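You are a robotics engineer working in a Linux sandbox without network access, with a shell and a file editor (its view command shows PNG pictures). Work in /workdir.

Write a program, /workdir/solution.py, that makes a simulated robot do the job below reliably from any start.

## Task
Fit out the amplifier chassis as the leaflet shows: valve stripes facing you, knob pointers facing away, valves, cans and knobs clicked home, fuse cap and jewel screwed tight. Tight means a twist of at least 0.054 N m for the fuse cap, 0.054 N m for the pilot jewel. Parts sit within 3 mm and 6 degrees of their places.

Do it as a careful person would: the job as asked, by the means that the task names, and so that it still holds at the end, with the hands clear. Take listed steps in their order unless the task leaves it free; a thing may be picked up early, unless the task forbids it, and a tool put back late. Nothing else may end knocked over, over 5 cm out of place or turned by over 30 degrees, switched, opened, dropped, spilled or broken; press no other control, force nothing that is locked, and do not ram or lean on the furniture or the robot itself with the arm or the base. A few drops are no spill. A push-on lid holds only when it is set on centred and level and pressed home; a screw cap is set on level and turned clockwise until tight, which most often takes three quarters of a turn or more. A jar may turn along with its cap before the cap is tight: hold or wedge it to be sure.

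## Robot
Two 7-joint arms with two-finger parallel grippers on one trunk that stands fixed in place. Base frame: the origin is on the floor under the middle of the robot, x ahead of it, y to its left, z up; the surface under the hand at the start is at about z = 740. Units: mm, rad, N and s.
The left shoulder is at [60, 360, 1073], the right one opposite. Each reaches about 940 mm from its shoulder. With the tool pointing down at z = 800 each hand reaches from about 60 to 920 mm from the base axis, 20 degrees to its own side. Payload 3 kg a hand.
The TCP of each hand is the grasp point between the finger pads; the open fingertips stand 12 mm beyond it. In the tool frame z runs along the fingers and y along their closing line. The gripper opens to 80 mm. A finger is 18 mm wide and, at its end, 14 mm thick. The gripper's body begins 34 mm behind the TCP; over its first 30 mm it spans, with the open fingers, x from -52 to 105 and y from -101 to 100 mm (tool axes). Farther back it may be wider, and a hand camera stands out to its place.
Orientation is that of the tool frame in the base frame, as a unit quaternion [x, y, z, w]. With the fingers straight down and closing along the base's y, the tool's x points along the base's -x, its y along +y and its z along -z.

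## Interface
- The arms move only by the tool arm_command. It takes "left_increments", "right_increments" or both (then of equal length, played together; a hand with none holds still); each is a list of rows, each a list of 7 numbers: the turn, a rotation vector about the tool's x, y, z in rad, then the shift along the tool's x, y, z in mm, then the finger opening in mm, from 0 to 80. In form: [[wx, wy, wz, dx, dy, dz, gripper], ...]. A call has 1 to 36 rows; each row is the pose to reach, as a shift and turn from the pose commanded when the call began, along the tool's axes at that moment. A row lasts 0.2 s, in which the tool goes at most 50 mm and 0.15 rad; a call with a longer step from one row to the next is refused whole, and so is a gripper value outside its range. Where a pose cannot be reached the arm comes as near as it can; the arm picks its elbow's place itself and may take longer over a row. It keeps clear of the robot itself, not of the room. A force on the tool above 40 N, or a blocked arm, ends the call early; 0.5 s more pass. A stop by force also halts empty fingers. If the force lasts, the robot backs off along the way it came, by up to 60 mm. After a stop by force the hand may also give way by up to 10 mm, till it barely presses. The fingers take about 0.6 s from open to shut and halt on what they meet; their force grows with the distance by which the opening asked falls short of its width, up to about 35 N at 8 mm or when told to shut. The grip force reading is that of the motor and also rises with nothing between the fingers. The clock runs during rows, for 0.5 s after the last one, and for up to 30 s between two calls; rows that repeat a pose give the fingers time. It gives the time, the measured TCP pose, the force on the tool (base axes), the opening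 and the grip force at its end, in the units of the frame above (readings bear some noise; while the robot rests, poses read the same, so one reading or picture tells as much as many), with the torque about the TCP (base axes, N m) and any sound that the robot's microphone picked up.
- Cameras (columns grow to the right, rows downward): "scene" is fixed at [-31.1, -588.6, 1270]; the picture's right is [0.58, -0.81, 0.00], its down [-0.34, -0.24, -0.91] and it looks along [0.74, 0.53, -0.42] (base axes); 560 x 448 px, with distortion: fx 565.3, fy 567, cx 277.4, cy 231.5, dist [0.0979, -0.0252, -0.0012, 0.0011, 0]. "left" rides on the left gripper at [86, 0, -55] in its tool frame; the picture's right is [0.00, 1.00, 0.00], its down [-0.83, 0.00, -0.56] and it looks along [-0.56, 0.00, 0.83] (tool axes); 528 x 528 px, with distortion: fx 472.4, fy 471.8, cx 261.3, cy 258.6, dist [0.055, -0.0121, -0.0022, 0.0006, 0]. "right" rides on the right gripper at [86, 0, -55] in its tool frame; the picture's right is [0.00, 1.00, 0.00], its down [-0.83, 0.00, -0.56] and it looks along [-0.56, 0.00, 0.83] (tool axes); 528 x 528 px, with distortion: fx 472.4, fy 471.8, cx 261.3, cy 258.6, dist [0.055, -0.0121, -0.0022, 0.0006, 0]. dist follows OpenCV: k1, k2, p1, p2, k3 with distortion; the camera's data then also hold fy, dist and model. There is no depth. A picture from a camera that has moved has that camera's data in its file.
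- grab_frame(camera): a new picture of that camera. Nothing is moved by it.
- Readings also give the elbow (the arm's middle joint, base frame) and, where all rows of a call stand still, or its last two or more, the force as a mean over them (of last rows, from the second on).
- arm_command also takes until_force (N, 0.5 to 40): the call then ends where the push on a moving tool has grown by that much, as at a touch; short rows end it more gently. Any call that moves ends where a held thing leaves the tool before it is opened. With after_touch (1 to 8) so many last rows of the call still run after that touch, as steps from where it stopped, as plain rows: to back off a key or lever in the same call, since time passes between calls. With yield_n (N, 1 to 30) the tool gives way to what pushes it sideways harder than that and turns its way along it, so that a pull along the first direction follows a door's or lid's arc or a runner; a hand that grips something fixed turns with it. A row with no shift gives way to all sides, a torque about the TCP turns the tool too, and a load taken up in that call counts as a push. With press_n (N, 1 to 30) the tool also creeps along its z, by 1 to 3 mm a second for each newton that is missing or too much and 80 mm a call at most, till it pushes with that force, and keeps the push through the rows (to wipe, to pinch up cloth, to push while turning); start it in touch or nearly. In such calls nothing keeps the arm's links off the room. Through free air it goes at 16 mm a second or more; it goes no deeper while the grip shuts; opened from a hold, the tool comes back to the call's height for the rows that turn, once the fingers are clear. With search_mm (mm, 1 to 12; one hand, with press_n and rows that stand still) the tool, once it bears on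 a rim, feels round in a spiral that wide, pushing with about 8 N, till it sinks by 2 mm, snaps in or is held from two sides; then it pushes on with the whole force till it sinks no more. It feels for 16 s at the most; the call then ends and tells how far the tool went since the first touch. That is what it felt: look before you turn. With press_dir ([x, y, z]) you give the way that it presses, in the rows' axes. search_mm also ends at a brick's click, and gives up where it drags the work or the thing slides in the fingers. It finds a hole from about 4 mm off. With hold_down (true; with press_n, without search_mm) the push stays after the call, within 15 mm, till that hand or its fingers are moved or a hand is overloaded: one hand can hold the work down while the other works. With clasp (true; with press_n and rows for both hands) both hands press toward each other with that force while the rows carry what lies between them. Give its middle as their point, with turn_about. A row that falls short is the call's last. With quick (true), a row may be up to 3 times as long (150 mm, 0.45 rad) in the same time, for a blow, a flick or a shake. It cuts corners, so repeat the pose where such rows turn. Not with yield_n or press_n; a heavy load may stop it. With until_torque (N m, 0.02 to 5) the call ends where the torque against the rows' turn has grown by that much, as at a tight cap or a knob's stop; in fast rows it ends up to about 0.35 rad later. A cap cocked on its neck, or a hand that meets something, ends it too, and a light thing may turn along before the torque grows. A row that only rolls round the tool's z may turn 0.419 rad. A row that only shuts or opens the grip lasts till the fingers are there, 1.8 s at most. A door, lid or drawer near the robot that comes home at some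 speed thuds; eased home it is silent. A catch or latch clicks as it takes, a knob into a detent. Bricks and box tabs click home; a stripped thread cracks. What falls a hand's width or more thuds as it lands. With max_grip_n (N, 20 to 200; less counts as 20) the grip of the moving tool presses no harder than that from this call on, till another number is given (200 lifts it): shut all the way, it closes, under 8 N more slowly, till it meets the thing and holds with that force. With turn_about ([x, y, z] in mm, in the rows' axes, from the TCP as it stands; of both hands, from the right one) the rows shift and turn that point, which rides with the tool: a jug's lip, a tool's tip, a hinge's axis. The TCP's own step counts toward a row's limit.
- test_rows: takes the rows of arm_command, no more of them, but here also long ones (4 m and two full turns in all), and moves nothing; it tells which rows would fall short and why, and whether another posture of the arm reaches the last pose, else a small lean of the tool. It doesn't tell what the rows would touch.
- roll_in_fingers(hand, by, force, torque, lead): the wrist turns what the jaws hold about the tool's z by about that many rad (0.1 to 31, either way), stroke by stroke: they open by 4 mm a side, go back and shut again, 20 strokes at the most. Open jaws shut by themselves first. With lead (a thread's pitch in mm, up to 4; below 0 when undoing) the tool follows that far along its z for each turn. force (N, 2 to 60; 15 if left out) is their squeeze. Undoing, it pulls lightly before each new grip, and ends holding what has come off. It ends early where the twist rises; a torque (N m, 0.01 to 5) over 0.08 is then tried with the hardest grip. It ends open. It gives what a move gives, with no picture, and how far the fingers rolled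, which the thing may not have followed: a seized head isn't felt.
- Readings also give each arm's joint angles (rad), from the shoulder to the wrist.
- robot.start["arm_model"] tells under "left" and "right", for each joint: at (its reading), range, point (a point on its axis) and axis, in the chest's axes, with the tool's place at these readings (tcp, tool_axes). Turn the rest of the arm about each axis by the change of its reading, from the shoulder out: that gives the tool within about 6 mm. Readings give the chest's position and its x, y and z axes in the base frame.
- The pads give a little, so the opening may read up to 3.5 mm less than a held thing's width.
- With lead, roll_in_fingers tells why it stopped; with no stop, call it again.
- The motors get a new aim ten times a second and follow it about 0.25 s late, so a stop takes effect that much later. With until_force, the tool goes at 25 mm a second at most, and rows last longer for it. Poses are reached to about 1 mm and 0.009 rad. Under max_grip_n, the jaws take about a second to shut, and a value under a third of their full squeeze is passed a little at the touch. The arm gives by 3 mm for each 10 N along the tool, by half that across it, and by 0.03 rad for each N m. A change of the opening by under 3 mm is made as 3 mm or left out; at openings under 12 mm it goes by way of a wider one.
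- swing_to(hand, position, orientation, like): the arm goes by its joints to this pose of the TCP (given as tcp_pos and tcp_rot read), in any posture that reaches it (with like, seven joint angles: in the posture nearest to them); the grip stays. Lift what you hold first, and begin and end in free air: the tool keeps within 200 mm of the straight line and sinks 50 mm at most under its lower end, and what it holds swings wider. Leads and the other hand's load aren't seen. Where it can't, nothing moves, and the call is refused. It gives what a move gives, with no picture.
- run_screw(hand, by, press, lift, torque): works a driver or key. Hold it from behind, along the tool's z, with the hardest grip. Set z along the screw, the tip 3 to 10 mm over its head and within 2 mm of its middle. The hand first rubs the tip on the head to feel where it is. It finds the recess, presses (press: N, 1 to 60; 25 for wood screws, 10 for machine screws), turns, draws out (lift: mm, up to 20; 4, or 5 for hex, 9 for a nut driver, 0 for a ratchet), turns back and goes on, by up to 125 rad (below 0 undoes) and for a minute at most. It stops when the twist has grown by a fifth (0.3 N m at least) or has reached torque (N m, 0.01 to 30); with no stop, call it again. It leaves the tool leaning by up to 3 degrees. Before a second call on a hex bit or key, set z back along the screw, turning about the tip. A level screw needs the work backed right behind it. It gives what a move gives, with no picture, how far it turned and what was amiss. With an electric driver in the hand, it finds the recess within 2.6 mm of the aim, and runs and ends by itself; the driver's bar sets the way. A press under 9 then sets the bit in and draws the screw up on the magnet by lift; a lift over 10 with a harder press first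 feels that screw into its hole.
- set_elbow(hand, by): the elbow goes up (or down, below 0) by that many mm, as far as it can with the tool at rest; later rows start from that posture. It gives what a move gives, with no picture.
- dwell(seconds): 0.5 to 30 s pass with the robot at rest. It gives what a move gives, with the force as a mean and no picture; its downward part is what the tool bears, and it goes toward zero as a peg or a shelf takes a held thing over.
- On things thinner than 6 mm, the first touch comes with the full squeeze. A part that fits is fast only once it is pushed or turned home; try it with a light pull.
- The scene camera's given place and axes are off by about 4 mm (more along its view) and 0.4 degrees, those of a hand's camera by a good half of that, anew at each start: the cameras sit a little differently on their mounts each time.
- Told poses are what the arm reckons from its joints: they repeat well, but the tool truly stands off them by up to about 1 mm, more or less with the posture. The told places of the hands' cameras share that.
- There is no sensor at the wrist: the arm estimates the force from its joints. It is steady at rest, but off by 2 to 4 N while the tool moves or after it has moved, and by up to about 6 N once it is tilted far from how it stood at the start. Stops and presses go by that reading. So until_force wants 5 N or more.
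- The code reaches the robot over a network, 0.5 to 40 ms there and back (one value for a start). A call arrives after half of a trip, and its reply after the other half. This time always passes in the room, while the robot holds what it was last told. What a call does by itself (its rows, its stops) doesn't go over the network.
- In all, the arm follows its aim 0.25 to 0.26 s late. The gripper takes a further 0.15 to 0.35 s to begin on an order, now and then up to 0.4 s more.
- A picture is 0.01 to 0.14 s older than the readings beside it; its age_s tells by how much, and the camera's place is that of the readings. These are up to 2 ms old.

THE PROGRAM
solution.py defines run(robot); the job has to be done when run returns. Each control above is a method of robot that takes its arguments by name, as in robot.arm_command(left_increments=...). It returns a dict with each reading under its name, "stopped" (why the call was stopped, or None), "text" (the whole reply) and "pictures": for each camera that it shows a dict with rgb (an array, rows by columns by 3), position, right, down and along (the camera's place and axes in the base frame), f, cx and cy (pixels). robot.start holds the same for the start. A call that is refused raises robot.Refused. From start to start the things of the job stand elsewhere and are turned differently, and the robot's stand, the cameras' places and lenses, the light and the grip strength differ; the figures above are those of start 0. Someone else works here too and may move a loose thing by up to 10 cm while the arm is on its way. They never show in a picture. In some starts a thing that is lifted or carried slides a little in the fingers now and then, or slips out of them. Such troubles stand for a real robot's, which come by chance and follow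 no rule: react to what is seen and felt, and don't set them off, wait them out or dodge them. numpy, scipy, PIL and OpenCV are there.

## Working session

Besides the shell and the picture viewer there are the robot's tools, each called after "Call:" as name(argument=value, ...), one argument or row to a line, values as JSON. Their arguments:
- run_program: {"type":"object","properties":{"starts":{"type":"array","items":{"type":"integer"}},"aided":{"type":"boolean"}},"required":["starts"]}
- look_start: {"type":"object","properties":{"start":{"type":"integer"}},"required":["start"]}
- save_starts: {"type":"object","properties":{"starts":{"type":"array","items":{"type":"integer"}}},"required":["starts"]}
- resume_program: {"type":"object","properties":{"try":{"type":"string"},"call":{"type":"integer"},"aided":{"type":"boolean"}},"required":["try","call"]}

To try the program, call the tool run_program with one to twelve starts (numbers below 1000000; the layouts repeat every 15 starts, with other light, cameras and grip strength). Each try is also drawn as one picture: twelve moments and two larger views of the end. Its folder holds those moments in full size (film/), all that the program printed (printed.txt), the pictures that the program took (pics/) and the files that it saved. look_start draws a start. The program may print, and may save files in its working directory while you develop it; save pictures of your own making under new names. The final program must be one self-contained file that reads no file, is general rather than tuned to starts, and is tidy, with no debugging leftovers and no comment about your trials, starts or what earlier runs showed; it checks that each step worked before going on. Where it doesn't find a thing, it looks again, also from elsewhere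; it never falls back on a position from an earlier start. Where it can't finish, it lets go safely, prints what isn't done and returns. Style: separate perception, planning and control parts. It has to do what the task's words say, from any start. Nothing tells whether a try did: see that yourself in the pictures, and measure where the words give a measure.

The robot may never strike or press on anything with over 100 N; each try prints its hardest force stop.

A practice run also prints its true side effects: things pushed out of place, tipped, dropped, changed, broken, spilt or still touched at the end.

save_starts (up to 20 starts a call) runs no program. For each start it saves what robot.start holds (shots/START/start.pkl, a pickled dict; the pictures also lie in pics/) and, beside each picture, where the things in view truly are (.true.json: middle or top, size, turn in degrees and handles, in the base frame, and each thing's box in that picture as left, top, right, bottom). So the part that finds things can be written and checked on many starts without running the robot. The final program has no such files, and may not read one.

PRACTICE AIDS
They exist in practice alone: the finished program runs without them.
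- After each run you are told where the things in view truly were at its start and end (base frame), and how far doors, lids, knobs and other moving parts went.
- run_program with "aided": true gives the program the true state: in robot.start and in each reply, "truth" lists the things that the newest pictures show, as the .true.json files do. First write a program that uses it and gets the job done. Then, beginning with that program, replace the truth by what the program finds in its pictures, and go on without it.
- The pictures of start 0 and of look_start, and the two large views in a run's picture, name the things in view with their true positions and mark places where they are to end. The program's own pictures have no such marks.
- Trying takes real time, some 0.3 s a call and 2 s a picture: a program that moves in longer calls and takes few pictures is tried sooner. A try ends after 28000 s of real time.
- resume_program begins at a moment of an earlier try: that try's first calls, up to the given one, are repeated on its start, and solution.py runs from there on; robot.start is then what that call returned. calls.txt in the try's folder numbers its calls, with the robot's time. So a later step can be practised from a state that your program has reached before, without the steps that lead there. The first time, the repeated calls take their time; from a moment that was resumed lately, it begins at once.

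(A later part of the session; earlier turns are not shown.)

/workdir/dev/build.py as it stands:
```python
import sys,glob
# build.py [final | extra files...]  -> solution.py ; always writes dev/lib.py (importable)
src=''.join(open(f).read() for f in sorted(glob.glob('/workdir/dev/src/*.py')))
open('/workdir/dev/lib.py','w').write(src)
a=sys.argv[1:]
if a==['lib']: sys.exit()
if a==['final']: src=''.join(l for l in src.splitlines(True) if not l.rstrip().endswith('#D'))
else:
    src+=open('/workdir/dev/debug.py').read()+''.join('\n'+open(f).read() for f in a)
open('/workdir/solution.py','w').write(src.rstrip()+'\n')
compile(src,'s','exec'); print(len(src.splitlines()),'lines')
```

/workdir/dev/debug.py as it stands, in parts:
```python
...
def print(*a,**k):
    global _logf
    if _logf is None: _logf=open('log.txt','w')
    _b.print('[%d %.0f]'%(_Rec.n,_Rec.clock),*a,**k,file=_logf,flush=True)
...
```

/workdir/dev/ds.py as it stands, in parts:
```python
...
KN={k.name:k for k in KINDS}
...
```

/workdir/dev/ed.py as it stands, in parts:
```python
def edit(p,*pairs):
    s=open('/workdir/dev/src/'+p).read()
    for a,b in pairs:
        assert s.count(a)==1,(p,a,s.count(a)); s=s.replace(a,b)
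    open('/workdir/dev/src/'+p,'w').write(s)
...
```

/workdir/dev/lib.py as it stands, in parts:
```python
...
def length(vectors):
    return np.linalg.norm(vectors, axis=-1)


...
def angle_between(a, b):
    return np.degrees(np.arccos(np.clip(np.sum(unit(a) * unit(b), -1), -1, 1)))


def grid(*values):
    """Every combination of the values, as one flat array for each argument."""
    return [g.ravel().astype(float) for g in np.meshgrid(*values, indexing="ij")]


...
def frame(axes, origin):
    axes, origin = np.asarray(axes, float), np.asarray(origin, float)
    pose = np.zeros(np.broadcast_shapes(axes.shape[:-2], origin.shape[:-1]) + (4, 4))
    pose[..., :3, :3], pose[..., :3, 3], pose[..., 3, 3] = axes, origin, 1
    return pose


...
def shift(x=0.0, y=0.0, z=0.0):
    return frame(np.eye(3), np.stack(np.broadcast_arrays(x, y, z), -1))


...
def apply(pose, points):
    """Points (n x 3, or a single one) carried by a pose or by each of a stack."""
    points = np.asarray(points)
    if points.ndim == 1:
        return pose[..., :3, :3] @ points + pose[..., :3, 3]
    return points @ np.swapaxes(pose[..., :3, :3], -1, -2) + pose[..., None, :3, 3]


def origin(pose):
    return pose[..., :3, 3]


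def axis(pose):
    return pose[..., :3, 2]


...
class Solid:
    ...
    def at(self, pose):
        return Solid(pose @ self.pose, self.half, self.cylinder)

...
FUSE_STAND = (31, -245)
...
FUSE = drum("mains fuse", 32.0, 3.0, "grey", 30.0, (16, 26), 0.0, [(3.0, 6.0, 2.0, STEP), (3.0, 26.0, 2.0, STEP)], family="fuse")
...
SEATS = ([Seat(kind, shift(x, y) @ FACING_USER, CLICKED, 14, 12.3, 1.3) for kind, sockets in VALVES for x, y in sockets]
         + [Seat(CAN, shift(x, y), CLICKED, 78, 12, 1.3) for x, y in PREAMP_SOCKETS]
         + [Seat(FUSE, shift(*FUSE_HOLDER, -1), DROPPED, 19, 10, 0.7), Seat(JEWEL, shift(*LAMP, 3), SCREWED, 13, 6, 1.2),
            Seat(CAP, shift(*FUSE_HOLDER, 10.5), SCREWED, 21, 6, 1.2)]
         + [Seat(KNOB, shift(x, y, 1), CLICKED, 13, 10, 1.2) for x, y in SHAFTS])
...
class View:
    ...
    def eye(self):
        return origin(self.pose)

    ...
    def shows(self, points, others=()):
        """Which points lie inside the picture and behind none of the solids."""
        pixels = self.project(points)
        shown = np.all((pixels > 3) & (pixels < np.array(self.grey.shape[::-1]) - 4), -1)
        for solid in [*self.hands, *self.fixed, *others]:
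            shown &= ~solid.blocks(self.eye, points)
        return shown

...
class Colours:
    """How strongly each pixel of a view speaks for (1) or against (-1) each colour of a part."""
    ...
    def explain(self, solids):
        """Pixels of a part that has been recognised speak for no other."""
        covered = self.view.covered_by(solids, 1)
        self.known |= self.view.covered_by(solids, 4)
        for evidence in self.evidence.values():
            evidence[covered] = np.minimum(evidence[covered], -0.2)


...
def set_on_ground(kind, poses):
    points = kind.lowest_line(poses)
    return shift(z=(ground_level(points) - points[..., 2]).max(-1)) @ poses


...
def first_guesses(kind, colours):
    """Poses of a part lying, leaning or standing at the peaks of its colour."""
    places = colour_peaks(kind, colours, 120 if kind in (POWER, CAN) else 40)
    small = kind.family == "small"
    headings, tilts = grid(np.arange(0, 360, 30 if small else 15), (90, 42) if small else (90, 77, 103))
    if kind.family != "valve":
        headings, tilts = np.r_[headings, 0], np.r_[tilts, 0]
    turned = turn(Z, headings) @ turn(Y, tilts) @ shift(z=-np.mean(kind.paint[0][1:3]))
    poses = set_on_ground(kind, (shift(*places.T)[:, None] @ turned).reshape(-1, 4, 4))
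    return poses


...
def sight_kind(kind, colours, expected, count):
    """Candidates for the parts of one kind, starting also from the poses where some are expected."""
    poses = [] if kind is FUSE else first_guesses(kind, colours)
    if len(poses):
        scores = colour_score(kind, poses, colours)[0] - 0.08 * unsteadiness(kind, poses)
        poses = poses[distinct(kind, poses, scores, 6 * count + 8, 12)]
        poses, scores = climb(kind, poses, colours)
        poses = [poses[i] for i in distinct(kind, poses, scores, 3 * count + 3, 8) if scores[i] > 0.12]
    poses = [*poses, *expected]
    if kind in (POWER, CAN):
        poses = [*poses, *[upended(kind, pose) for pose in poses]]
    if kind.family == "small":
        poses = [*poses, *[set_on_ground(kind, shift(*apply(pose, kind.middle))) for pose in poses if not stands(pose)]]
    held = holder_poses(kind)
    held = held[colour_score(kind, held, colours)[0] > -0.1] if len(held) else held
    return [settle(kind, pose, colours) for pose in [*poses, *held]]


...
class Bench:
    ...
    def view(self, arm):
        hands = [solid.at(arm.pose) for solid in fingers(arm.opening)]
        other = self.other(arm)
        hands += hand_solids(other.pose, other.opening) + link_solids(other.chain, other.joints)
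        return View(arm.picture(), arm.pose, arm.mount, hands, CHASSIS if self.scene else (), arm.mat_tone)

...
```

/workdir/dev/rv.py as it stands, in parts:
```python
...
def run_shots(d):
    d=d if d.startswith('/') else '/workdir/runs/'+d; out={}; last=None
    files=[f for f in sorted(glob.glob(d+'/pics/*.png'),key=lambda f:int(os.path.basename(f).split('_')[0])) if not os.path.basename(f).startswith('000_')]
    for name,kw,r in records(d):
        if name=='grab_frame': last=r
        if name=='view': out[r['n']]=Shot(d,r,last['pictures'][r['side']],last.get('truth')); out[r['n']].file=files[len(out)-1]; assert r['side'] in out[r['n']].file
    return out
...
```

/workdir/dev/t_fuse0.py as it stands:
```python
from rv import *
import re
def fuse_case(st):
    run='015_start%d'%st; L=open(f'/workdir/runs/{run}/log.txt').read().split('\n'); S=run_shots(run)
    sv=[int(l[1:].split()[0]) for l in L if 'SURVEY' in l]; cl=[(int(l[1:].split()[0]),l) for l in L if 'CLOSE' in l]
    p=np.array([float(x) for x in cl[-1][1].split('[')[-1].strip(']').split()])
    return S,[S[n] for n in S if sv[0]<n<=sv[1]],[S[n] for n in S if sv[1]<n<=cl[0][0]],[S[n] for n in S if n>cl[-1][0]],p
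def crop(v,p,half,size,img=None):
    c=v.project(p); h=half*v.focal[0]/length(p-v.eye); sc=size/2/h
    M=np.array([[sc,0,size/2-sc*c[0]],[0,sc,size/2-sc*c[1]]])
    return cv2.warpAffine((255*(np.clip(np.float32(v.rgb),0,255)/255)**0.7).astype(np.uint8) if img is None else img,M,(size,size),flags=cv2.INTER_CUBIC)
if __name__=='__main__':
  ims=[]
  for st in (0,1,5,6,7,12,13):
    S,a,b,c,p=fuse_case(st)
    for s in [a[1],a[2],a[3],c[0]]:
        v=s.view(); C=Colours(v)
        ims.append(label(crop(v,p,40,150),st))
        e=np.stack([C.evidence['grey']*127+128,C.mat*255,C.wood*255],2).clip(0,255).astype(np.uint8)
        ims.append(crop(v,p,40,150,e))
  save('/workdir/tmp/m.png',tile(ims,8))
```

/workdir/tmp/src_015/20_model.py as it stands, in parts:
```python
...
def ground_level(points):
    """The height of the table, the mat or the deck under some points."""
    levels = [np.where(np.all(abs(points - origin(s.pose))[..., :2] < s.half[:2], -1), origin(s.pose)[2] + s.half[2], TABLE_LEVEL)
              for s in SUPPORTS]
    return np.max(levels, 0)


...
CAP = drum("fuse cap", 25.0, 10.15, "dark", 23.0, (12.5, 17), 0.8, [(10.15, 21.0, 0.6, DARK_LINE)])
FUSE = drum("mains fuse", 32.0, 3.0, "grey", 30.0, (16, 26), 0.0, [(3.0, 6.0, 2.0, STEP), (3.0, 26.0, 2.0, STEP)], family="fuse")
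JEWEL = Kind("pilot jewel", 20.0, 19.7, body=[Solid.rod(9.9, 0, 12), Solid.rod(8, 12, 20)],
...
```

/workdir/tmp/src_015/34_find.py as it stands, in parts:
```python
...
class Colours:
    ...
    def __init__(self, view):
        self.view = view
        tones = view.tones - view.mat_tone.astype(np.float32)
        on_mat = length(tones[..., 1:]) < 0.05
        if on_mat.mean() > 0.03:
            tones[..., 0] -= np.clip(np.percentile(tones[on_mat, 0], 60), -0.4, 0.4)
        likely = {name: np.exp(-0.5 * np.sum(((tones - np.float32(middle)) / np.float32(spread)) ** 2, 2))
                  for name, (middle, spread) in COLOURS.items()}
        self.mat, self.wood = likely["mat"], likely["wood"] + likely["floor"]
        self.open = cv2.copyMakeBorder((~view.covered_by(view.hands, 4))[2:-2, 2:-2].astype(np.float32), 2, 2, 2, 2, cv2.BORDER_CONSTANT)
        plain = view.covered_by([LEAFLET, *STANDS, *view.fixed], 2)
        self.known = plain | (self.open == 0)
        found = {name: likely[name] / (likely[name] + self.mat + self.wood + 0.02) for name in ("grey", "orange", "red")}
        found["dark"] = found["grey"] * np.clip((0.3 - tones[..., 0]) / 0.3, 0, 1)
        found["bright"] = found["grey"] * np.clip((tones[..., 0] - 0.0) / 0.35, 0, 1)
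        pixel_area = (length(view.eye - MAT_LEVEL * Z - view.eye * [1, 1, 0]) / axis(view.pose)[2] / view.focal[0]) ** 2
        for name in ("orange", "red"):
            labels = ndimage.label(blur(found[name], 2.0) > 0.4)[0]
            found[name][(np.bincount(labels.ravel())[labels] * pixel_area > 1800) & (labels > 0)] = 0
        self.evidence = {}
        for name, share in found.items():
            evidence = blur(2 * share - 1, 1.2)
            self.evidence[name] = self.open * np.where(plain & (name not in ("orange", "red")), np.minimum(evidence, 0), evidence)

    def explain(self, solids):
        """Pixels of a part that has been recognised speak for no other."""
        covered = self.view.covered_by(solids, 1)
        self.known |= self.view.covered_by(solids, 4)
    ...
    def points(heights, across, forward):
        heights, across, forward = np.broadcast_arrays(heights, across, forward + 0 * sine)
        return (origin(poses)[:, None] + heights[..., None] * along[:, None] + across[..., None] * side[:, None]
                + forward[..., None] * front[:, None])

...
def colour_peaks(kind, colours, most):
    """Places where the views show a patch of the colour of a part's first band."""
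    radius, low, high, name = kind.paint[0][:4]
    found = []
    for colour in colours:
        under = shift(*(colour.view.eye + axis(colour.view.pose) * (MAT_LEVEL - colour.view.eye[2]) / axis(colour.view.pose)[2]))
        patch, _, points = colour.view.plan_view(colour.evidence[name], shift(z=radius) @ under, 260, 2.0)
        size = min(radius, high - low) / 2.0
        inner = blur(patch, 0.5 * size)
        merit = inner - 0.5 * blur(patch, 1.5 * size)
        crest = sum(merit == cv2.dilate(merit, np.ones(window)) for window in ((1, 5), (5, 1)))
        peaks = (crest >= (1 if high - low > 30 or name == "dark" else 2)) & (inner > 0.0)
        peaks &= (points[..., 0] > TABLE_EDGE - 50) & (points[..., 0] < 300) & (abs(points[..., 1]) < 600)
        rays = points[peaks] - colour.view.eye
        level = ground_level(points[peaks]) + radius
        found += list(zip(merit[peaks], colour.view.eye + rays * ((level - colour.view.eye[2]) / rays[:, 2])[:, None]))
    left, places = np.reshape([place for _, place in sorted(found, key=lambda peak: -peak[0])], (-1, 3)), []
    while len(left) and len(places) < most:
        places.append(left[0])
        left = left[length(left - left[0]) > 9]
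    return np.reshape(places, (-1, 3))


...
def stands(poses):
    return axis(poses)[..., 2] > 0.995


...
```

View /workdir/tmp/m.png

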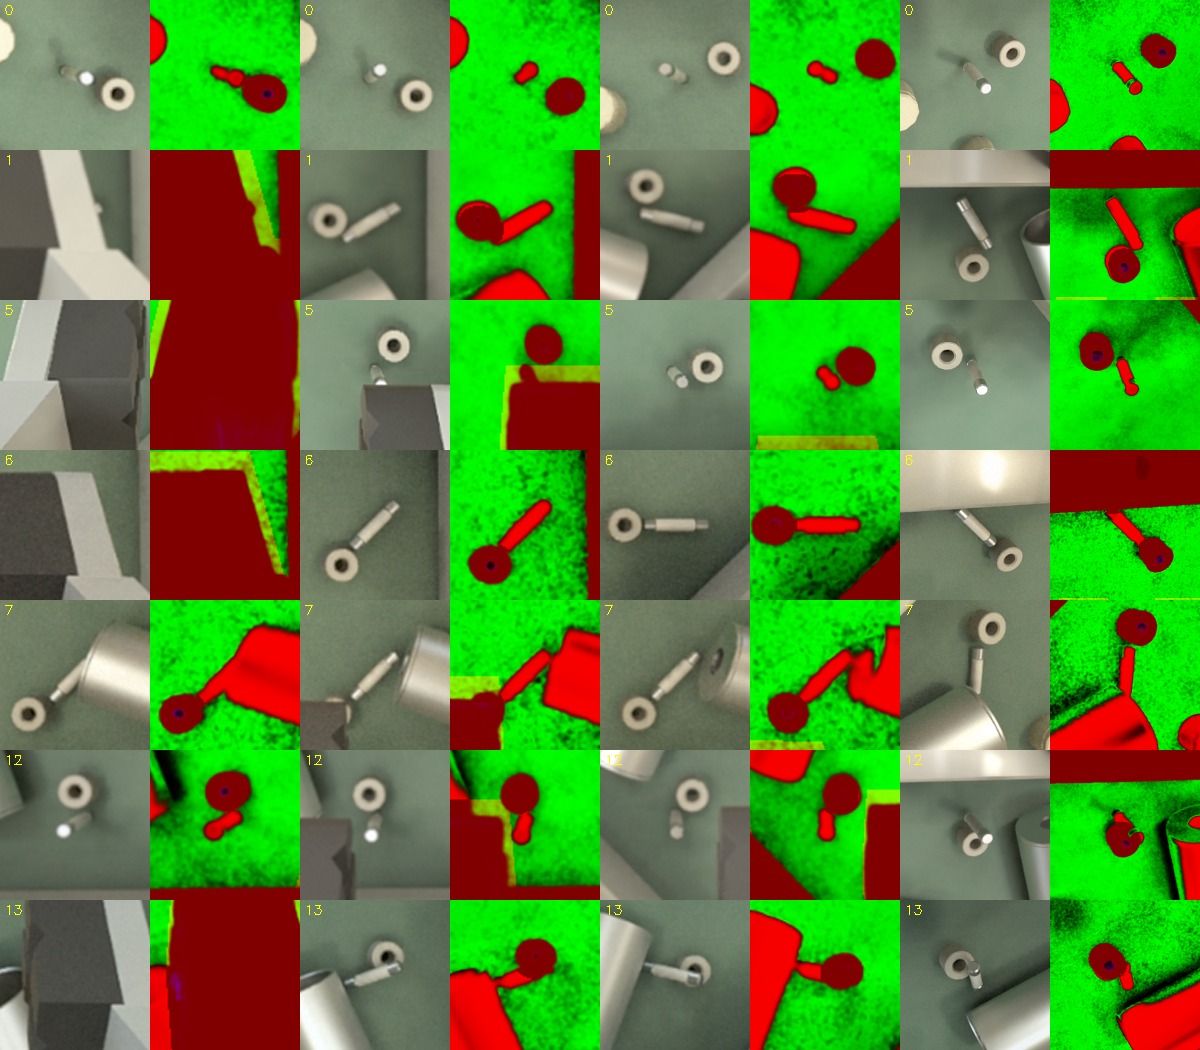

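```bash
cd /workdir/dev; export OMP_NUM_THREADS=1; cat > /tmp/e.py <<'E'
from ed import *
edit('34_find.py',("""    small = kind.family == "small"
    headings, tilts = grid(np.arange(0, 360, 30 if small else 15), (90, 42) if small else (90, 77, 103))
""","""    headings, tilts = grid(np.arange(0, 360, 30 if kind.family == "small" else 15), (90, 42) if kind.length < 40 else (90, 77, 103))
"""),("""    poses = set_on_ground(kind, (shift(*places.T)[:, None] @ turned).reshape(-1, 4, 4))
    return poses
""","""    return set_on_ground(kind, (shift(*places.T)[:, None] @ turned).reshape(-1, 4, 4))
"""),("""    poses = [] if kind is FUSE else first_guesses(kind, colours)
""","""    poses = first_guesses(kind, colours)
"""))
E
PYTHONPATH=. python3 /tmp/e.py; python3 build.py lib; cat > t_fuse1.py <<'E'
from t_fuse0 import *
import lib,time,sys
for st in map(int,sys.argv[1:]):
    S,a,b,c,p=fuse_case(st)
    for tag,shots in (('sv0',a),('sv15',b),('close',c[:2]),('close',c[1:])):
        V=[s.view() for s in shots]; cols=[Colours(v) for v in V]
        for col in cols: col.explain([s.at(pose) for k,pose in shots[0].loose if KN[k].family in('valve','can') for s in KN[k].body])
        t=time.time(); F=sorted(sight_kind(FUSE,cols,[],1),key=lambda s:-s.score)
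        print(st,tag,'%.1fs'%(time.time()-t),' | '.join('%.2f(c%.2f e%.2f) d%.1f t%.0f'%(s.score,s.colour,s.edges,length(apply(s.pose,FUSE.middle)-p),angle_between(axis(s.pose),Z)) for s in F[:5]))
E
python3 t_fuse1.py 0 1 3 5 6 > /tmp/a.txt & python3 t_fuse1.py 7 8 11 12 13 > /tmp/b.txt; wait; cat /tmp/a.txt /tmp/b.txt
```

```text
0 sv0 0.6s 0.58(c0.45 e0.31) d75.6 t0 | 0.52(c0.38 e0.28) d151.9 t0 | 0.51(c0.45 e0.23) d142.6 t0 | 0.49(c0.52 e0.18) d172.7 t0 | 0.48(c0.48 e0.19) d49.0 t0
0 sv15 0.6s 0.55(c0.53 e0.23) d58.2 t0 | 0.52(c0.42 e0.26) d183.9 t0 | 0.50(c0.48 e0.22) d73.7 t0 | 0.47(c0.39 e0.23) d155.9 t0 | 0.34(c0.36 e0.16) d186.6 t59
0 close 0.4s 0.49(c0.48 e0.20) d57.4 t0 | 0.46(c0.31 e0.26) d52.7 t3 | 0.43(c0.44 e0.21) d71.5 t89 | 0.42(c0.44 e0.20) d71.7 t90 | 0.38(c0.33 e0.22) d78.4 t90
0 close 0.3s 0.55(c0.39 e0.35) d167.4 t91 | 0.50(c0.37 e0.32) d165.7 t90 | 0.45(c0.58 e0.23) d64.4 t29 | 0.32(c0.19 e0.22) d68.6 t90 | 0.24(c0.48 e0.00) d221.2 t86
1 sv0 0.5s 0.56(c0.51 e0.26) d129.7 t0 | 0.54(c0.47 e0.25) d212.7 t0 | 0.39(c0.40 e0.14) d143.1 t0 | 0.36(c0.19 e0.27) d102.3 t90 | 0.35(c0.09 e0.25) d27.7 t0
1 sv15 0.6s 0.57(c0.47 e0.33) d2.8 t90 | 0.53(c0.50 e0.28) d2.0 t90 | 0.52(c0.50 e0.22) d209.4 t0 | 0.46(c0.46 e0.18) d143.9 t0 | 0.40(c0.32 e0.19) d95.2 t0
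1 close 0.2s 0.71(c0.71 e0.36) d1.1 t90 | 0.68(c0.64 e0.36) d1.1 t90 | 0.24(c0.47 e0.00) d107.2 t90 | 0.23(c0.46 e0.00) d107.2 t90 | 0.22(c0.45 e0.00) d110.8 t86
1 close 0.3s 0.73(c0.68 e0.39) d1.5 t91 | 0.67(c0.56 e0.39) d1.5 t89 | 0.35(c0.28 e0.22) d18.8 t90 | 0.22(c0.44 e0.00) d102.9 t90 | 0.18(c0.36 e0.00) d99.2 t92
3 sv0 0.6s 0.51(c0.47 e0.23) d138.9 t0 | 0.44(c0.41 e0.18) d121.3 t0 | 0.42(c0.38 e0.18) d189.7 t0 | 0.38(c0.10 e0.28) d0.9 t0 | 0.32(c0.27 e0.19) d154.7 t90
3 sv15 0.9s 0.50(c0.48 e0.21) d192.0 t0 | 0.49(c0.47 e0.20) d137.9 t0 | 0.46(c0.10 e0.36) d1.1 t0 | 0.38(c0.43 e0.16) d146.6 t89 | 0.37(c0.40 e0.17) d145.8 t90
3 close 0.4s 0.53(c0.33 e0.32) d0.7 t0 | 0.48(c0.41 e0.27) d165.6 t63 | 0.44(c0.42 e0.23) d153.3 t89 | 0.42(c0.37 e0.23) d182.4 t70 | 0.42(c0.32 e0.26) d166.8 t58
3 close 0.3s 0.60(c0.47 e0.31) d140.3 t3 | 0.55(c0.45 e0.27) d0.9 t0 | 0.47(c0.53 e0.26) d143.4 t37 | 0.38(c0.36 e0.20) d151.4 t90 | 0.38(c0.41 e0.17) d165.1 t48
5 sv0 0.7s 0.52(c0.51 e0.21) d169.7 t0 | 0.49(c0.41 e0.23) d163.5 t0 | 0.45(c0.46 e0.17) d247.2 t0 | 0.45(c0.42 e0.19) d239.9 t0 | 0.30(c0.07 e0.21) d147.9 t0
5 sv15 0.5s 0.53(c0.47 e0.24) d166.0 t0 | 0.50(c0.49 e0.21) d106.1 t0 | 0.42(c0.35 e0.20) d235.2 t0 | 0.42(c0.22 e0.26) d91.9 t0 | 0.37(c0.49 e0.19) d238.9 t24
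5 close 0.2s 0.47(c0.45 e0.25) d175.9 t90 | 0.47(c0.45 e0.25) d175.3 t89 | 0.44(c0.49 e0.26) d107.7 t42 | 0.44(c0.26 e0.31) d121.1 t90 | 0.30(c0.50 e0.00) d162.9 t0
5 close 0.2s 0.87(c0.62 e0.51) d0.9 t0 | 0.54(c0.42 e0.33) d90.6 t90 | 0.26(c0.54 e0.00) d95.3 t86 | 0.25(c0.50 e0.00) d96.6 t90 | 0.25(c0.07 e0.27) d86.4 t19
6 sv0 0.6s 0.78(c0.62 e0.47) d0.3 t90 | 0.76(c0.57 e0.47) d0.3 t90 | 0.50(c0.41 e0.24) d141.3 t0 | 0.46(c0.48 e0.17) d111.7 t3 | 0.42(c0.21 e0.26) d209.7 t0
6 sv15 0.5s 0.64(c0.54 e0.37) d0.9 t90 | 0.62(c0.49 e0.38) d6.0 t90 | 0.54(c0.52 e0.23) d109.5 t0 | 0.53(c0.49 e0.24) d182.2 t0 | 0.53(c0.06 e0.45) d29.6 t0
6 close 0.3s 0.80(c0.48 e0.56) d0.7 t90 | 0.77(c0.43 e0.55) d0.7 t90 | 0.69(c0.41 e0.49) d5.8 t89 | 0.51(c0.24 e0.34) d18.6 t0 | 0.49(c0.32 e0.33) d20.2 t90
6 close 0.4s 0.81(c0.63 e0.50) d0.9 t90 | 0.80(c0.59 e0.50) d0.5 t90 | 0.50(c0.17 e0.37) d18.6 t0 | 0.44(c0.27 e0.31) d19.7 t89 | 0.44(c0.30 e0.29) d16.7 t90
7 sv0 0.5s 0.64(c0.48 e0.35) d138.6 t0 | 0.40(c0.34 e0.18) d286.9 t0 | 0.32(c0.10 e0.22) d187.2 t0 | 0.30(c-0.05 e0.28) d30.3 t0 | 0.15(c-0.26 e0.23) d93.6 t0
7 sv15 0.6s 0.57(c0.51 e0.26) d173.3 t0 | 0.55(c0.50 e0.25) d62.9 t0 | 0.54(c0.51 e0.23) d141.9 t0 | 0.48(c0.43 e0.21) d181.3 t0 | 0.44(c0.45 e0.16) d104.2 t0
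7 close 0.3s 0.66(c0.44 e0.44) d5.7 t88 | 0.65(c0.48 e0.41) d2.0 t88 | 0.54(c0.47 e0.30) d117.4 t90 | 0.52(c0.42 e0.31) d117.7 t91 | 0.38(c0.37 e0.20) d115.8 t91
7 close 0.3s 0.83(c0.58 e0.53) d1.0 t91 | 0.74(c0.40 e0.53) d1.0 t89 | 0.45(c0.35 e0.27) d71.8 t90 | 0.42(c0.29 e0.22) d77.3 t3 | 0.40(c0.20 e0.30) d77.2 t90
8 sv0 0.6s 0.46(c0.46 e0.18) d96.1 t3 | 0.44(c0.39 e0.20) d203.2 t0 | 0.41(c0.37 e0.23) d210.6 t90 | 0.39(c0.34 e0.18) d139.3 t0 | 0.37(c0.45 e0.21) d148.2 t28
8 sv15 0.5s 0.56(c0.49 e0.27) d207.2 t0 | 0.44(c0.43 e0.17) d101.1 t0 | 0.42(c0.29 e0.23) d151.8 t0 | 0.36(c0.52 e0.16) d102.4 t22 | 0.24(c0.21 e0.13) d216.4 t90
8 close 0.3s 0.84(c0.60 e0.49) d1.6 t0 | 0.49(c0.50 e0.30) d97.7 t58 | 0.46(c0.41 e0.25) d95.9 t90 | 0.37(c0.25 e0.24) d113.1 t90 | 0.34(c0.23 e0.17) d88.7 t0
8 close 0.3s 0.70(c0.45 e0.42) d1.8 t3 | 0.52(c0.44 e0.29) d95.2 t90 | 0.51(c0.42 e0.30) d95.1 t90 | 0.27(c0.45 e0.00) d84.7 t0 | 0.26(c0.51 e0.00) d91.8 t90
11 sv0 0.5s 0.46(c0.48 e0.28) d225.1 t19 | 0.44(c0.51 e0.25) d240.4 t47 | 0.42(c0.57 e0.20) d179.5 t47 | 0.42(c0.25 e0.25) d179.2 t0 | 0.39(c0.35 e0.16) d230.2 t0
11 sv15 0.5s 0.45(c0.46 e0.28) d174.9 t56 | 0.44(c0.41 e0.19) d139.8 t0 | 0.39(c0.37 e0.16) d199.5 t0 | 0.38(c0.33 e0.16) d220.4 t0 | 0.31(c0.01 e0.25) d22.9 t0
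11 close 0.2s 0.43(c0.44 e0.21) d255.1 t90 | 0.38(c0.44 e0.16) d237.9 t90 | 0.34(c0.26 e0.21) d238.0 t90 | 0.27(c0.16 e0.19) d239.3 t91 | 0.22(c0.03 e0.21) d234.1 t90
11 close 0.2s 0.49(c0.38 e0.31) d216.4 t89 | 0.48(c0.36 e0.31) d216.7 t93 | 0.24(c0.39 e0.00) d222.7 t0 | 0.23(c0.36 e0.00) d219.2 t0 | 0.17(c0.46 e0.00) d215.4 t28
12 sv0 0.6s 0.51(c0.44 e0.24) d211.5 t0 | 0.43(c0.41 e0.17) d140.2 t0 | 0.42(c0.39 e0.17) d205.2 t0 | 0.38(c0.26 e0.19) d81.6 t0 | 0.37(c0.44 e0.20) d73.2 t22
12 sv15 0.5s 0.48(c0.47 e0.20) d230.7 t0 | 0.46(c0.37 e0.27) d269.7 t90 | 0.40(c0.33 e0.18) d159.1 t0 | 0.39(c0.49 e0.20) d70.8 t35 | 0.36(c0.50 e0.17) d152.6 t29
12 close 0.3s 0.55(c0.42 e0.29) d72.4 t0 | 0.50(c0.48 e0.21) d71.8 t3 | 0.45(c0.57 e0.17) d78.2 t90 | 0.43(c0.36 e0.28) d156.7 t90 | 0.39(c0.32 e0.23) d75.2 t90
12 close 0.3s 0.47(c0.44 e0.25) d153.7 t91 | 0.44(c0.43 e0.18) d70.0 t3 | 0.35(c0.46 e0.18) d72.0 t17 | 0.33(c0.27 e0.19) d155.9 t91 | 0.31(c0.29 e0.17) d139.2 t90
13 sv0 0.5s 0.56(c0.42 e0.30) d323.1 t0 | 0.54(c0.44 e0.27) d153.7 t0 | 0.47(c0.36 e0.24) d291.5 t0 | 0.47(c0.47 e0.30) d150.5 t36 | 0.47(c0.53 e0.26) d160.4 t26
13 sv15 0.5s 0.55(c0.47 e0.27) d310.3 t0 | 0.53(c0.45 e0.26) d326.6 t0 | 0.48(c0.49 e0.19) d250.7 t0 | 0.39(c0.23 e0.22) d154.3 t0 | 0.38(c0.05 e0.30) d11.2 t0
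13 close 0.4s 0.59(c0.50 e0.40) d3.7 t39 | 0.45(c0.20 e0.35) d10.3 t91 | 0.43(c0.29 e0.29) d11.2 t91 | 0.40(c0.21 e0.30) d11.2 t90 | 0.40(c0.17 e0.27) d9.7 t0
13 close 0.2s 0.41(c0.38 e0.22) d137.2 t89 | 0.39(c0.33 e0.22) d137.2 t90 | 0.37(c0.45 e0.20) d117.2 t57 | 0.26(c0.52 e0.00) d139.9 t86 | 0.23(c0.46 e0.00) d139.9 t94
```

```bash
cd /workdir/dev; export OMP_NUM_THREADS=1; cat > /tmp/e.py <<'E'
from ed import *
edit('34_find.py',("""            self.evidence[name] = self.open * np.where(plain & (name not in ("orange", "red")), np.minimum(evidence, 0), evidence)
""","""            self.evidence[name] = self.open * np.where(plain & (name not in ("orange", "red")), np.minimum(evidence, 0), evidence)
        disc = cv2.getStructuringElement(cv2.MORPH_ELLIPSE, (int(np.clip(13 / np.sqrt(pixel_area), 5, 61)) | 1,) * 2)
        broad = cv2.dilate(cv2.morphologyEx(np.uint8(self.evidence["grey"] > 0), cv2.MORPH_OPEN, disc), np.ones((7, 7))) > 0
        self.evidence["slim"] = np.where(broad, np.minimum(self.evidence["grey"], 0), self.evidence["grey"])
"""),('''    """Places where the views show a patch of the colour of a part's first band."""
''','''    """Places where the views show a patch of the colour of a part's first band, if it lies and if it stands."""
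'''),("""        level = ground_level(points[peaks]) + radius
        found += list(zip(merit[peaks], colour.view.eye + rays * ((level - colour.view.eye[2]) / rays[:, 2])[:, None]))
    left, places = np.reshape([place for _, place in sorted(found, key=lambda peak: -peak[0])], (-1, 3)), []
    while len(left) and len(places) < most:
        places.append(left[0])
        left = left[length(left - left[0]) > 9]
    return np.reshape(places, (-1, 3))
""","""        levels = ground_level(points[peaks])[:, None] + [radius, (low + high) / 2]
        found += list(zip(merit[peaks], colour.view.eye + rays[:, None] * ((levels - colour.view.eye[2]) / rays[:, 2:])[..., None]))
    left, places = np.reshape([place for _, place in sorted(found, key=lambda peak: -peak[0])], (-1, 2, 3)), []
    while len(left) and len(places) < most:
        places.append(left[0])
        left = left[length(left[:, 0] - left[0, 0]) > min(9, 1.5 * radius)]
    return np.reshape(places, (-1, 2, 3))
"""),("""    return set_on_ground(kind, (shift(*places.T)[:, None] @ turned).reshape(-1, 4, 4))
""","""    return set_on_ground(kind, (frame(np.eye(3), places[:, (tilts == 0).astype(int)]) @ turned).reshape(-1, 4, 4))
"""))
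edit('20_model.py',('3.0, "grey", 30.0, (16, 26)','3.0, "slim", 30.0, (6, 16)'))
E
PYTHONPATH=. python3 /tmp/e.py; python3 build.py lib; sed -i 's/F\[:5\]/F[:4]/' t_fuse1.py
python3 t_fuse1.py 0 1 3 5 6 > /tmp/a.txt & python3 t_fuse1.py 7 8 11 12 13 > /tmp/b.txt; wait; cat /tmp/a.txt /tmp/b.txt
```

```text
0 sv0 0.5s 0.78(c0.62 e0.42) d1.0 t3 | 0.40(c0.26 e0.27) d279.6 t90 | 0.39(c0.30 e0.19) d262.8 t3 | 0.39(c0.21 e0.28) d273.5 t90
0 sv15 1.2s 0.78(c0.49 e0.48) d0.8 t0 | 0.35(c0.21 e0.24) d148.0 t91 | 0.26(c0.16 e0.19) d68.2 t90 | 0.26(c0.21 e0.15) d74.2 t90
0 close 0.8s 0.78(c0.43 e0.51) d0.6 t0 | 0.39(c0.18 e0.30) d18.1 t90 | 0.37(c0.32 e0.21) d71.8 t89 | 0.26(c0.07 e0.23) d66.5 t90
0 close 0.4s 0.81(c0.46 e0.53) d0.6 t0 | 0.27(c0.54 e0.00) d222.4 t90 | 0.25(c0.52 e0.00) d222.6 t90 | 0.21(c0.48 e0.00) d225.5 t81
1 sv0 0.5s 0.69(c0.62 e0.38) d3.9 t90 | 0.54(c0.47 e0.31) d4.7 t90 | 0.49(c0.46 e0.32) d266.4 t48 | 0.46(c0.39 e0.32) d271.2 t65
1 sv15 0.5s 0.56(c0.49 e0.31) d2.2 t90 | 0.54(c0.50 e0.29) d2.0 t90 | 0.47(c0.26 e0.34) d267.3 t90 | 0.38(c0.30 e0.22) d13.6 t90
1 close 0.2s 0.72(c0.71 e0.36) d1.1 t90 | 0.68(c0.63 e0.36) d1.1 t90 | 0.25(c0.50 e0.00) d108.0 t86 | 0.22(c0.45 e0.00) d110.8 t86
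1 close 0.3s 0.74(c0.69 e0.39) d1.4 t91 | 0.67(c0.56 e0.39) d1.4 t89 | 0.23(c0.45 e0.00) d99.3 t90 | 0.22(c0.44 e0.00) d102.9 t90
3 sv0 0.5s 0.59(c0.33 e0.42) d247.3 t90 | 0.41(c0.21 e0.30) d264.2 t89 | 0.38(c0.10 e0.28) d0.9 t0 | 0.30(c0.11 e0.25) d251.2 t90
3 sv15 0.7s 0.59(c0.31 e0.43) d248.7 t90 | 0.58(c0.29 e0.43) d248.7 t90 | 0.46(c0.10 e0.36) d1.1 t0 | 0.42(c0.17 e0.33) d211.3 t89
3 close 0.3s 0.53(c0.33 e0.32) d0.7 t0 | 0.48(c0.41 e0.27) d165.6 t63 | 0.44(c0.41 e0.24) d153.8 t90 | 0.42(c0.39 e0.23) d153.1 t91
3 close 0.4s 0.55(c0.45 e0.27) d0.9 t0 | 0.27(c0.12 e0.22) d18.0 t90 | 0.27(c0.16 e0.20) d13.5 t91 | 0.27(c0.09 e0.23) d17.7 t91
5 sv0 0.4s 0.93(c0.53 e0.61) d0.8 t0 | 0.72(c0.50 e0.53) d2.0 t26 | 0.41(c0.13 e0.29) d86.5 t0 | 0.38(c0.26 e0.25) d234.7 t90
5 sv15 0.4s 0.80(c0.55 e0.47) d1.5 t0 | 0.46(c0.49 e0.28) d231.9 t52 | 0.44(c0.35 e0.26) d243.5 t90 | 0.44(c0.23 e0.28) d91.8 t0
5 close 0.4s 0.80(c0.57 e0.46) d1.0 t0 | 0.47(c0.45 e0.25) d175.9 t90 | 0.47(c0.45 e0.25) d175.3 t89 | 0.41(c0.46 e0.18) d180.4 t90
5 close 0.4s 0.87(c0.62 e0.51) d0.9 t0 | 0.37(c0.17 e0.29) d18.3 t90 | 0.25(c0.51 e0.00) d83.8 t90 | 0.25(c0.50 e0.00) d96.6 t90
6 sv0 0.6s 0.78(c0.62 e0.47) d0.3 t90 | 0.76(c0.57 e0.47) d0.3 t90 | 0.45(c0.30 e0.31) d262.7 t91 | 0.38(c0.19 e0.23) d208.0 t0
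6 sv15 0.4s 0.64(c0.54 e0.37) d0.9 t90 | 0.62(c0.49 e0.38) d6.0 t90 | 0.53(c0.06 e0.45) d29.6 t0 | 0.44(c0.34 e0.27) d280.1 t90
6 close 0.3s 0.80(c0.48 e0.56) d0.7 t90 | 0.77(c0.43 e0.55) d0.7 t90 | 0.69(c0.41 e0.49) d5.8 t89 | 0.53(c0.24 e0.36) d18.1 t0
6 close 0.3s 0.81(c0.62 e0.50) d0.9 t90 | 0.79(c0.59 e0.50) d1.0 t90 | 0.41(c0.14 e0.29) d13.3 t0 | 0.28(c-0.15 e0.30) d29.7 t0
7 sv0 0.5s 0.63(c0.51 e0.37) d0.6 t90 | 0.62(c0.48 e0.38) d0.6 t90 | 0.53(c0.46 e0.36) d229.8 t50 | 0.45(c0.50 e0.26) d261.8 t25
7 sv15 0.3s 0.46(c0.36 e0.28) d278.0 t90 | 0.45(c0.34 e0.28) d271.7 t90 | 0.42(c0.34 e0.20) d262.6 t0 | 0.42(c0.35 e0.19) d252.5 t3
7 close 0.2s 0.66(c0.44 e0.44) d5.7 t88 | 0.65(c0.48 e0.41) d2.0 t88 | 0.25(c0.50 e0.00) d203.3 t90 | 0.23(c0.48 e0.00) d99.4 t86
7 close 0.4s 0.83(c0.58 e0.53) d1.0 t90 | 0.74(c0.40 e0.53) d1.0 t89 | 0.56(c0.40 e0.36) d19.5 t90 | 0.50(c0.29 e0.36) d19.5 t90
8 sv0 0.6s 0.75(c0.38 e0.51) d1.6 t0 | 0.33(c-0.01 e0.29) d16.8 t0 | 0.33(c0.20 e0.23) d175.7 t90 | 0.33(c0.26 e0.20) d12.4 t90
8 sv15 0.5s 0.77(c0.51 e0.46) d1.8 t0 | 0.44(c0.35 e0.27) d239.2 t90 | 0.43(c0.48 e0.24) d240.1 t61 | 0.42(c0.34 e0.25) d254.7 t90
8 close 0.2s 0.84(c0.60 e0.49) d1.6 t0 | 0.27(c0.55 e0.00) d186.5 t90 | 0.24(c0.48 e0.00) d184.2 t94 | 0.23(c0.46 e0.00) d186.5 t90
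8 close 0.3s 0.77(c0.46 e0.49) d1.7 t0 | 0.52(c0.44 e0.30) d95.0 t90 | 0.51(c0.42 e0.30) d95.1 t90 | 0.28(c0.45 e0.00) d84.9 t0
11 sv0 0.5s 0.80(c0.60 e0.45) d1.8 t0 | 0.48(c0.38 e0.35) d223.8 t28 | 0.46(c0.48 e0.28) d225.1 t19 | 0.44(c0.44 e0.16) d257.8 t3
11 sv15 0.4s 0.77(c0.52 e0.46) d1.7 t0 | 0.46(c0.38 e0.27) d229.6 t90 | 0.45(c0.44 e0.29) d226.9 t55 | 0.41(c0.16 e0.28) d222.8 t0
11 close 0.2s 0.79(c0.49 e0.50) d1.7 t0 | 0.43(c0.44 e0.21) d255.1 t90 | 0.28(c0.34 e0.11) d242.9 t90 | 0.25(c0.51 e0.00) d239.0 t94
11 close 0.2s 0.79(c0.55 e0.46) d1.7 t0 | 0.35(c0.28 e0.21) d16.2 t89 | 0.22(c0.34 e0.00) d223.4 t0 | 0.14(c0.27 e0.00) d201.5 t90
12 sv0 0.6s 0.64(c0.54 e0.32) d0.9 t3 | 0.51(c0.40 e0.37) d6.3 t25 | 0.43(c0.39 e0.30) d256.4 t52 | 0.42(c0.23 e0.26) d124.8 t0
12 sv15 0.4s 0.76(c0.62 e0.40) d1.5 t0 | 0.47(c0.44 e0.31) d9.7 t28 | 0.43(c0.36 e0.25) d266.4 t90 | 0.40(c0.31 e0.25) d257.0 t90
12 close 0.3s 0.64(c0.43 e0.38) d0.6 t0 | 0.52(c0.40 e0.33) d155.8 t50 | 0.47(c0.40 e0.27) d126.7 t90 | 0.44(c0.30 e0.29) d177.7 t90
12 close 0.5s 0.61(c0.51 e0.30) d1.4 t0 | 0.43(c0.41 e0.29) d7.3 t27 | 0.42(c0.33 e0.25) d13.8 t90 | 0.32(c0.28 e0.18) d14.3 t90
13 sv0 0.5s 0.45(c0.22 e0.40) d340.6 t40 | 0.42(c0.12 e0.31) d12.4 t0 | 0.35(c0.50 e0.16) d194.9 t19 | 0.34(c0.19 e0.19) d333.6 t0
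13 sv15 0.5s 0.48(c0.43 e0.26) d10.9 t90 | 0.45(c0.16 e0.37) d10.2 t90 | 0.38(c0.05 e0.30) d11.2 t0 | 0.38(c0.30 e0.17) d182.7 t0
13 close 0.4s 0.63(c0.53 e0.43) d3.2 t34 | 0.46(c0.37 e0.34) d1.3 t54 | 0.42(c0.30 e0.27) d12.6 t90 | 0.42(c0.29 e0.27) d10.8 t91
13 close 0.2s 0.54(c0.38 e0.31) d113.1 t0 | 0.48(c0.38 e0.28) d133.2 t90 | 0.42(c0.39 e0.23) d137.2 t89 | 0.39(c0.32 e0.23) d137.1 t91
```

```bash
cd /workdir/dev; export OMP_NUM_THREADS=1; cat > t_fuse2.py <<'E'
from rv import *
import sys
for run in sys.argv[1:]:
    S=run_shots(run); ns=sorted(S); first=[n for n in ns if S[n].loose][0]
    sv=[S[n] for n in ns if n<first and S[n].tool[2,3]>0]
    sv=[s for s in sv if abs(axis(s.tool@s.mount)[2])>0.9 and abs(origin(s.tool@s.mount)[1]-20)>60 and origin(s.tool@s.mount)[2]>290][-8:]
    groups=[('survey',sv,S[first].loose,[])]
    for i,n in enumerate(ns[:-1]):
        a,b=S[n],S[ns[i+1]]
        if n>=first and not a.held and not b.held and any(k==FUSE.name for k,_ in a.loose) and a.side==b.side and len(a.loose)==len(b.loose) and all(80<length(origin(s.tool@s.mount)-[31,-245,-37])<260 and s.view().shows(np.array([[31,-245,-25.]]))[0] for s in (a,b)) and b.n-a.n<5:
            groups.append(('close%d'%n,[a,b],a.loose,a.fitted))
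    for tag,shots,loose,fitted in groups:
        V=[s.view() for s in shots]
        for v,s in zip(V,shots):
            if v.mat_tone is None: v.mat_tone=[S[n].mat_tone for n in ns if S[n].side==s.side and S[n].mat_tone is not None][0]
        cols=[Colours(v) for v in V]
        for col in cols: col.explain([s.at(pose) for k,pose in loose if KN[k] is not FUSE for s in KN[k].body]+[s.at(SEATS[i].pose) for i in fitted for s in SEATS[i].kind.body])
        F=sorted(sight_kind(FUSE,cols,[],1),key=lambda s:-s.score); d=lambda s:length(apply(s.pose,FUSE.middle)[:2]-FUSE_STAND)
        f=lambda L:' | '.join('%.2f(c%.2f e%.2f) d%.0f t%.0f'%(s.score,s.colour,s.edges,d(s),angle_between(axis(s.pose),Z)) for s in L)
        print(run[-3:],tag,len(V),'HOLDER',f([s for s in F if d(s)<3][:1]),'  OTHER',f([s for s in F if d(s)>=3][:2]))
E
python3 t_fuse2.py 014_start11{2,3,4,5,6,7,8} 013_start10{3,4,6} > /tmp/a.txt 2>&1 & python3 t_fuse2.py 014_start1{19,20,21} 013_start10{7,8,9} 012_start10{0,1,5} 012_start111 > /tmp/b.txt 2>&1; wait; cat /tmp/a.txt /tmp/b.txt
```

```text
112 survey 8 HOLDER 0.43(c0.12 e0.32) d0 t0   OTHER 0.53(c0.49 e0.29) d793 t90 | 0.47(c0.41 e0.27) d793 t90
112 close472 2 HOLDER 0.59(c0.31 e0.38) d1 t0   OTHER 0.34(c0.38 e0.20) d39 t75 | 0.27(c0.09 e0.22) d5 t90
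112 close474 2 HOLDER 0.56(c0.32 e0.34) d1 t0   OTHER 0.35(c0.23 e0.24) d15 t89 | 0.31(c0.15 e0.24) d24 t91
112 close556 2 HOLDER 0.56(c0.34 e0.34) d0 t0   OTHER 0.34(c0.15 e0.26) d7 t90 | 0.30(c0.12 e0.24) d4 t89
113 survey 8 HOLDER 0.46(c0.13 e0.35) d1 t0   OTHER 0.53(c0.42 e0.32) d754 t90 | 0.52(c0.43 e0.30) d754 t90
113 close510 2 HOLDER 0.53(c0.38 e0.28) d1 t0   OTHER 0.33(c0.12 e0.27) d5 t90 | 0.32(c0.11 e0.26) d13 t90
113 close512 2 HOLDER 0.61(c0.39 e0.36) d0 t0   OTHER 0.33(c0.18 e0.24) d13 t91 | 0.33(c0.14 e0.26) d9 t91
114 survey 8 HOLDER 0.55(c0.15 e0.43) d1 t0   OTHER 0.49(c0.45 e0.27) d753 t90 | 0.48(c0.41 e0.28) d794 t90
114 close411 2 HOLDER 0.53(c0.23 e0.37) d2 t0   OTHER 0.49(c0.26 e0.41) d24 t74 | 0.44(c0.20 e0.34) d26 t90
114 close660 2 HOLDER 0.54(c0.30 e0.34) d0 t0   OTHER 0.29(c0.11 e0.24) d13 t90 | 0.28(c0.08 e0.24) d12 t89
115 survey 8 HOLDER 0.53(c0.13 e0.42) d0 t0   OTHER 0.49(c0.46 e0.26) d698 t90 | 0.47(c0.47 e0.24) d698 t90
116 survey 8 HOLDER 0.44(c0.12 e0.33) d1 t0   OTHER 0.49(c0.39 e0.29) d711 t90 | 0.48(c0.39 e0.29) d711 t90
116 close555 2 HOLDER 0.57(c0.34 e0.35) d1 t0   OTHER 0.29(c0.10 e0.24) d6 t89 | 0.28(c0.06 e0.25) d3 t91
116 close557 2 HOLDER 0.60(c0.34 e0.38) d1 t0   OTHER 0.32(c0.18 e0.23) d7 t89 | 0.29(c0.11 e0.23) d7 t91
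117 survey 8 HOLDER 0.53(c0.16 e0.40) d1 t0   OTHER 0.51(c0.50 e0.26) d709 t90 | 0.49(c0.51 e0.23) d753 t90
117 close485 2 HOLDER 0.61(c0.33 e0.40) d1 t0   OTHER 0.53(c0.34 e0.36) d208 t90 | 0.51(c0.28 e0.36) d208 t90
117 close487 2 HOLDER 0.60(c0.29 e0.40) d1 t0   OTHER 0.51(c0.23 e0.40) d21 t91 | 0.35(c0.17 e0.27) d13 t90
117 close572 2 HOLDER 0.60(c0.32 e0.39) d0 t0   OTHER 0.45(c0.30 e0.36) d5 t17 | 0.33(c0.13 e0.26) d13 t90
117 close574 2 HOLDER 0.60(c0.33 e0.39) d1 t0   OTHER 0.47(c0.25 e0.40) d4 t23 | 0.32(c0.16 e0.23) d14 t91
118 survey 8 HOLDER 0.42(c0.13 e0.31) d2 t0   OTHER 0.50(c0.41 e0.29) d794 t90 | 0.49(c0.45 e0.27) d754 t90
118 close422 2 HOLDER 0.57(c0.34 e0.36) d1 t0   OTHER 0.22(c0.45 e0.00) d212 t86 | 0.22(c0.45 e0.00) d220 t94
118 close472 2 HOLDER 0.58(c0.40 e0.33) d1 t0   OTHER 0.27(c0.10 e0.22) d14 t89 | 0.26(c0.11 e0.21) d13 t91
118 close474 2 HOLDER 0.60(c0.38 e0.35) d1 t0   OTHER 0.30(c0.18 e0.21) d13 t90 | 0.28(c0.11 e0.22) d5 t90
103 survey 8 HOLDER 0.43(c0.12 e0.32) d1 t0   OTHER 0.50(c0.48 e0.26) d752 t90 | 0.47(c0.46 e0.24) d752 t90
103 close51 2 HOLDER 0.57(c0.41 e0.31) d1 t0   OTHER 0.29(c0.12 e0.24) d11 t91 | 0.15(c0.20 e0.00) d254 t0
103 close53 2 HOLDER 0.51(c0.36 e0.28) d1 t0   OTHER 0.35(c0.22 e0.24) d7 t90 | 0.34(c0.20 e0.24) d11 t89
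104 survey 8 HOLDER 0.53(c0.15 e0.40) d0 t0   OTHER 0.50(c0.54 e0.23) d754 t90 | 0.49(c0.57 e0.21) d753 t90
104 close51 2 HOLDER 0.64(c0.35 e0.42) d1 t0   OTHER 0.43(c0.29 e0.35) d6 t28 | 0.28(c0.10 e0.24) d14 t90
104 close53 2 HOLDER 0.61(c0.34 e0.39) d1 t0   OTHER 0.31(c0.20 e0.21) d8 t90 | 0.30(c0.14 e0.23) d7 t91
Traceback (most recent call last):
  File "/workdir/dev/t_fuse2.py", line 15, in <module>
    if v.mat_tone is None: v.mat_tone=[S[n].mat_tone for n in ns if S[n].side==s.side and S[n].mat_tone is not None][0]
                                      ~~~~~~~~~~~~~~~~~~~~~~~~~~~~~~~~~~~~~~~~~~~~~~~~~~~~~~~~~~~~~~~~~~~~~~~~~~~~~~^^^
IndexError: list index out of range
119 survey 8 HOLDER 0.52(c0.11 e0.42) d2 t0   OTHER 0.49(c0.49 e0.25) d752 t90 | 0.47(c0.50 e0.22) d752 t90
120 survey 8 HOLDER 0.46(c0.13 e0.35) d1 t0   OTHER 0.47(c0.42 e0.25) d792 t90 | 0.46(c0.40 e0.27) d710 t90
120 close505 2 HOLDER 0.53(c0.33 e0.31) d1 t0   OTHER 0.18(c0.37 e0.00) d211 t90 | 0.16(c0.44 e0.00) d201 t31
120 close507 2 HOLDER 0.57(c0.38 e0.33) d0 t0   OTHER 0.18(c0.37 e0.00) d211 t90 | 0.16(c0.44 e0.00) d201 t31
121 survey 8 HOLDER 0.46(c0.16 e0.33) d1 t0   OTHER 0.50(c0.50 e0.25) d707 t90 | 0.48(c0.50 e0.23) d707 t91
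121 close764 2 HOLDER 0.63(c0.40 e0.38) d1 t0   OTHER 0.37(c0.19 e0.22) d133 t0 | 0.32(c0.18 e0.23) d147 t91
121 close808 2 HOLDER 0.64(c0.40 e0.39) d0 t0   OTHER 0.31(c0.08 e0.27) d14 t90 | 0.30(c0.08 e0.26) d14 t90
121 close810 2 HOLDER 0.62(c0.39 e0.37) d0 t0   OTHER 0.35(c0.17 e0.26) d14 t90 | 0.34(c0.17 e0.25) d13 t91
107 survey 8 HOLDER 0.52(c0.14 e0.40) d1 t0   OTHER 0.51(c0.44 e0.29) d791 t90 | 0.49(c0.41 e0.28) d791 t90
107 close50 2 HOLDER 0.40(c0.10 e0.30) d1 t0   OTHER 0.31(c0.18 e0.22) d82 t90 | 0.26(c0.13 e0.19) d83 t90
108 survey 8 HOLDER 0.44(c0.14 e0.32) d2 t0   OTHER 0.51(c0.43 e0.29) d791 t90 | 0.50(c0.40 e0.30) d791 t90
108 close51 2 HOLDER 0.61(c0.35 e0.39) d1 t0   OTHER 0.26(c0.10 e0.21) d65 t90 | 0.25(c0.50 e0.00) d140 t90
109 survey 8 HOLDER 0.49(c0.12 e0.37) d1 t0   OTHER 0.50(c0.44 e0.28) d782 t90 | 0.49(c0.41 e0.28) d782 t90
109 close51 2 HOLDER 0.57(c0.39 e0.33) d1 t0   OTHER 0.27(c0.09 e0.23) d12 t89
109 close53 2 HOLDER 0.55(c0.37 e0.31) d1 t0   OTHER 0.29(c0.18 e0.20) d14 t90 | 0.22(c0.06 e0.19) d115 t91
Traceback (most recent call last):
  File "/workdir/dev/t_fuse2.py", line 4, in <module>
    S=run_shots(run); ns=sorted(S); first=[n for n in ns if S[n].loose][0]
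                                          ~~~~~~~~~~~~~~~~~~~~~~~~~~~~~^^^
IndexError: list index out of range
```

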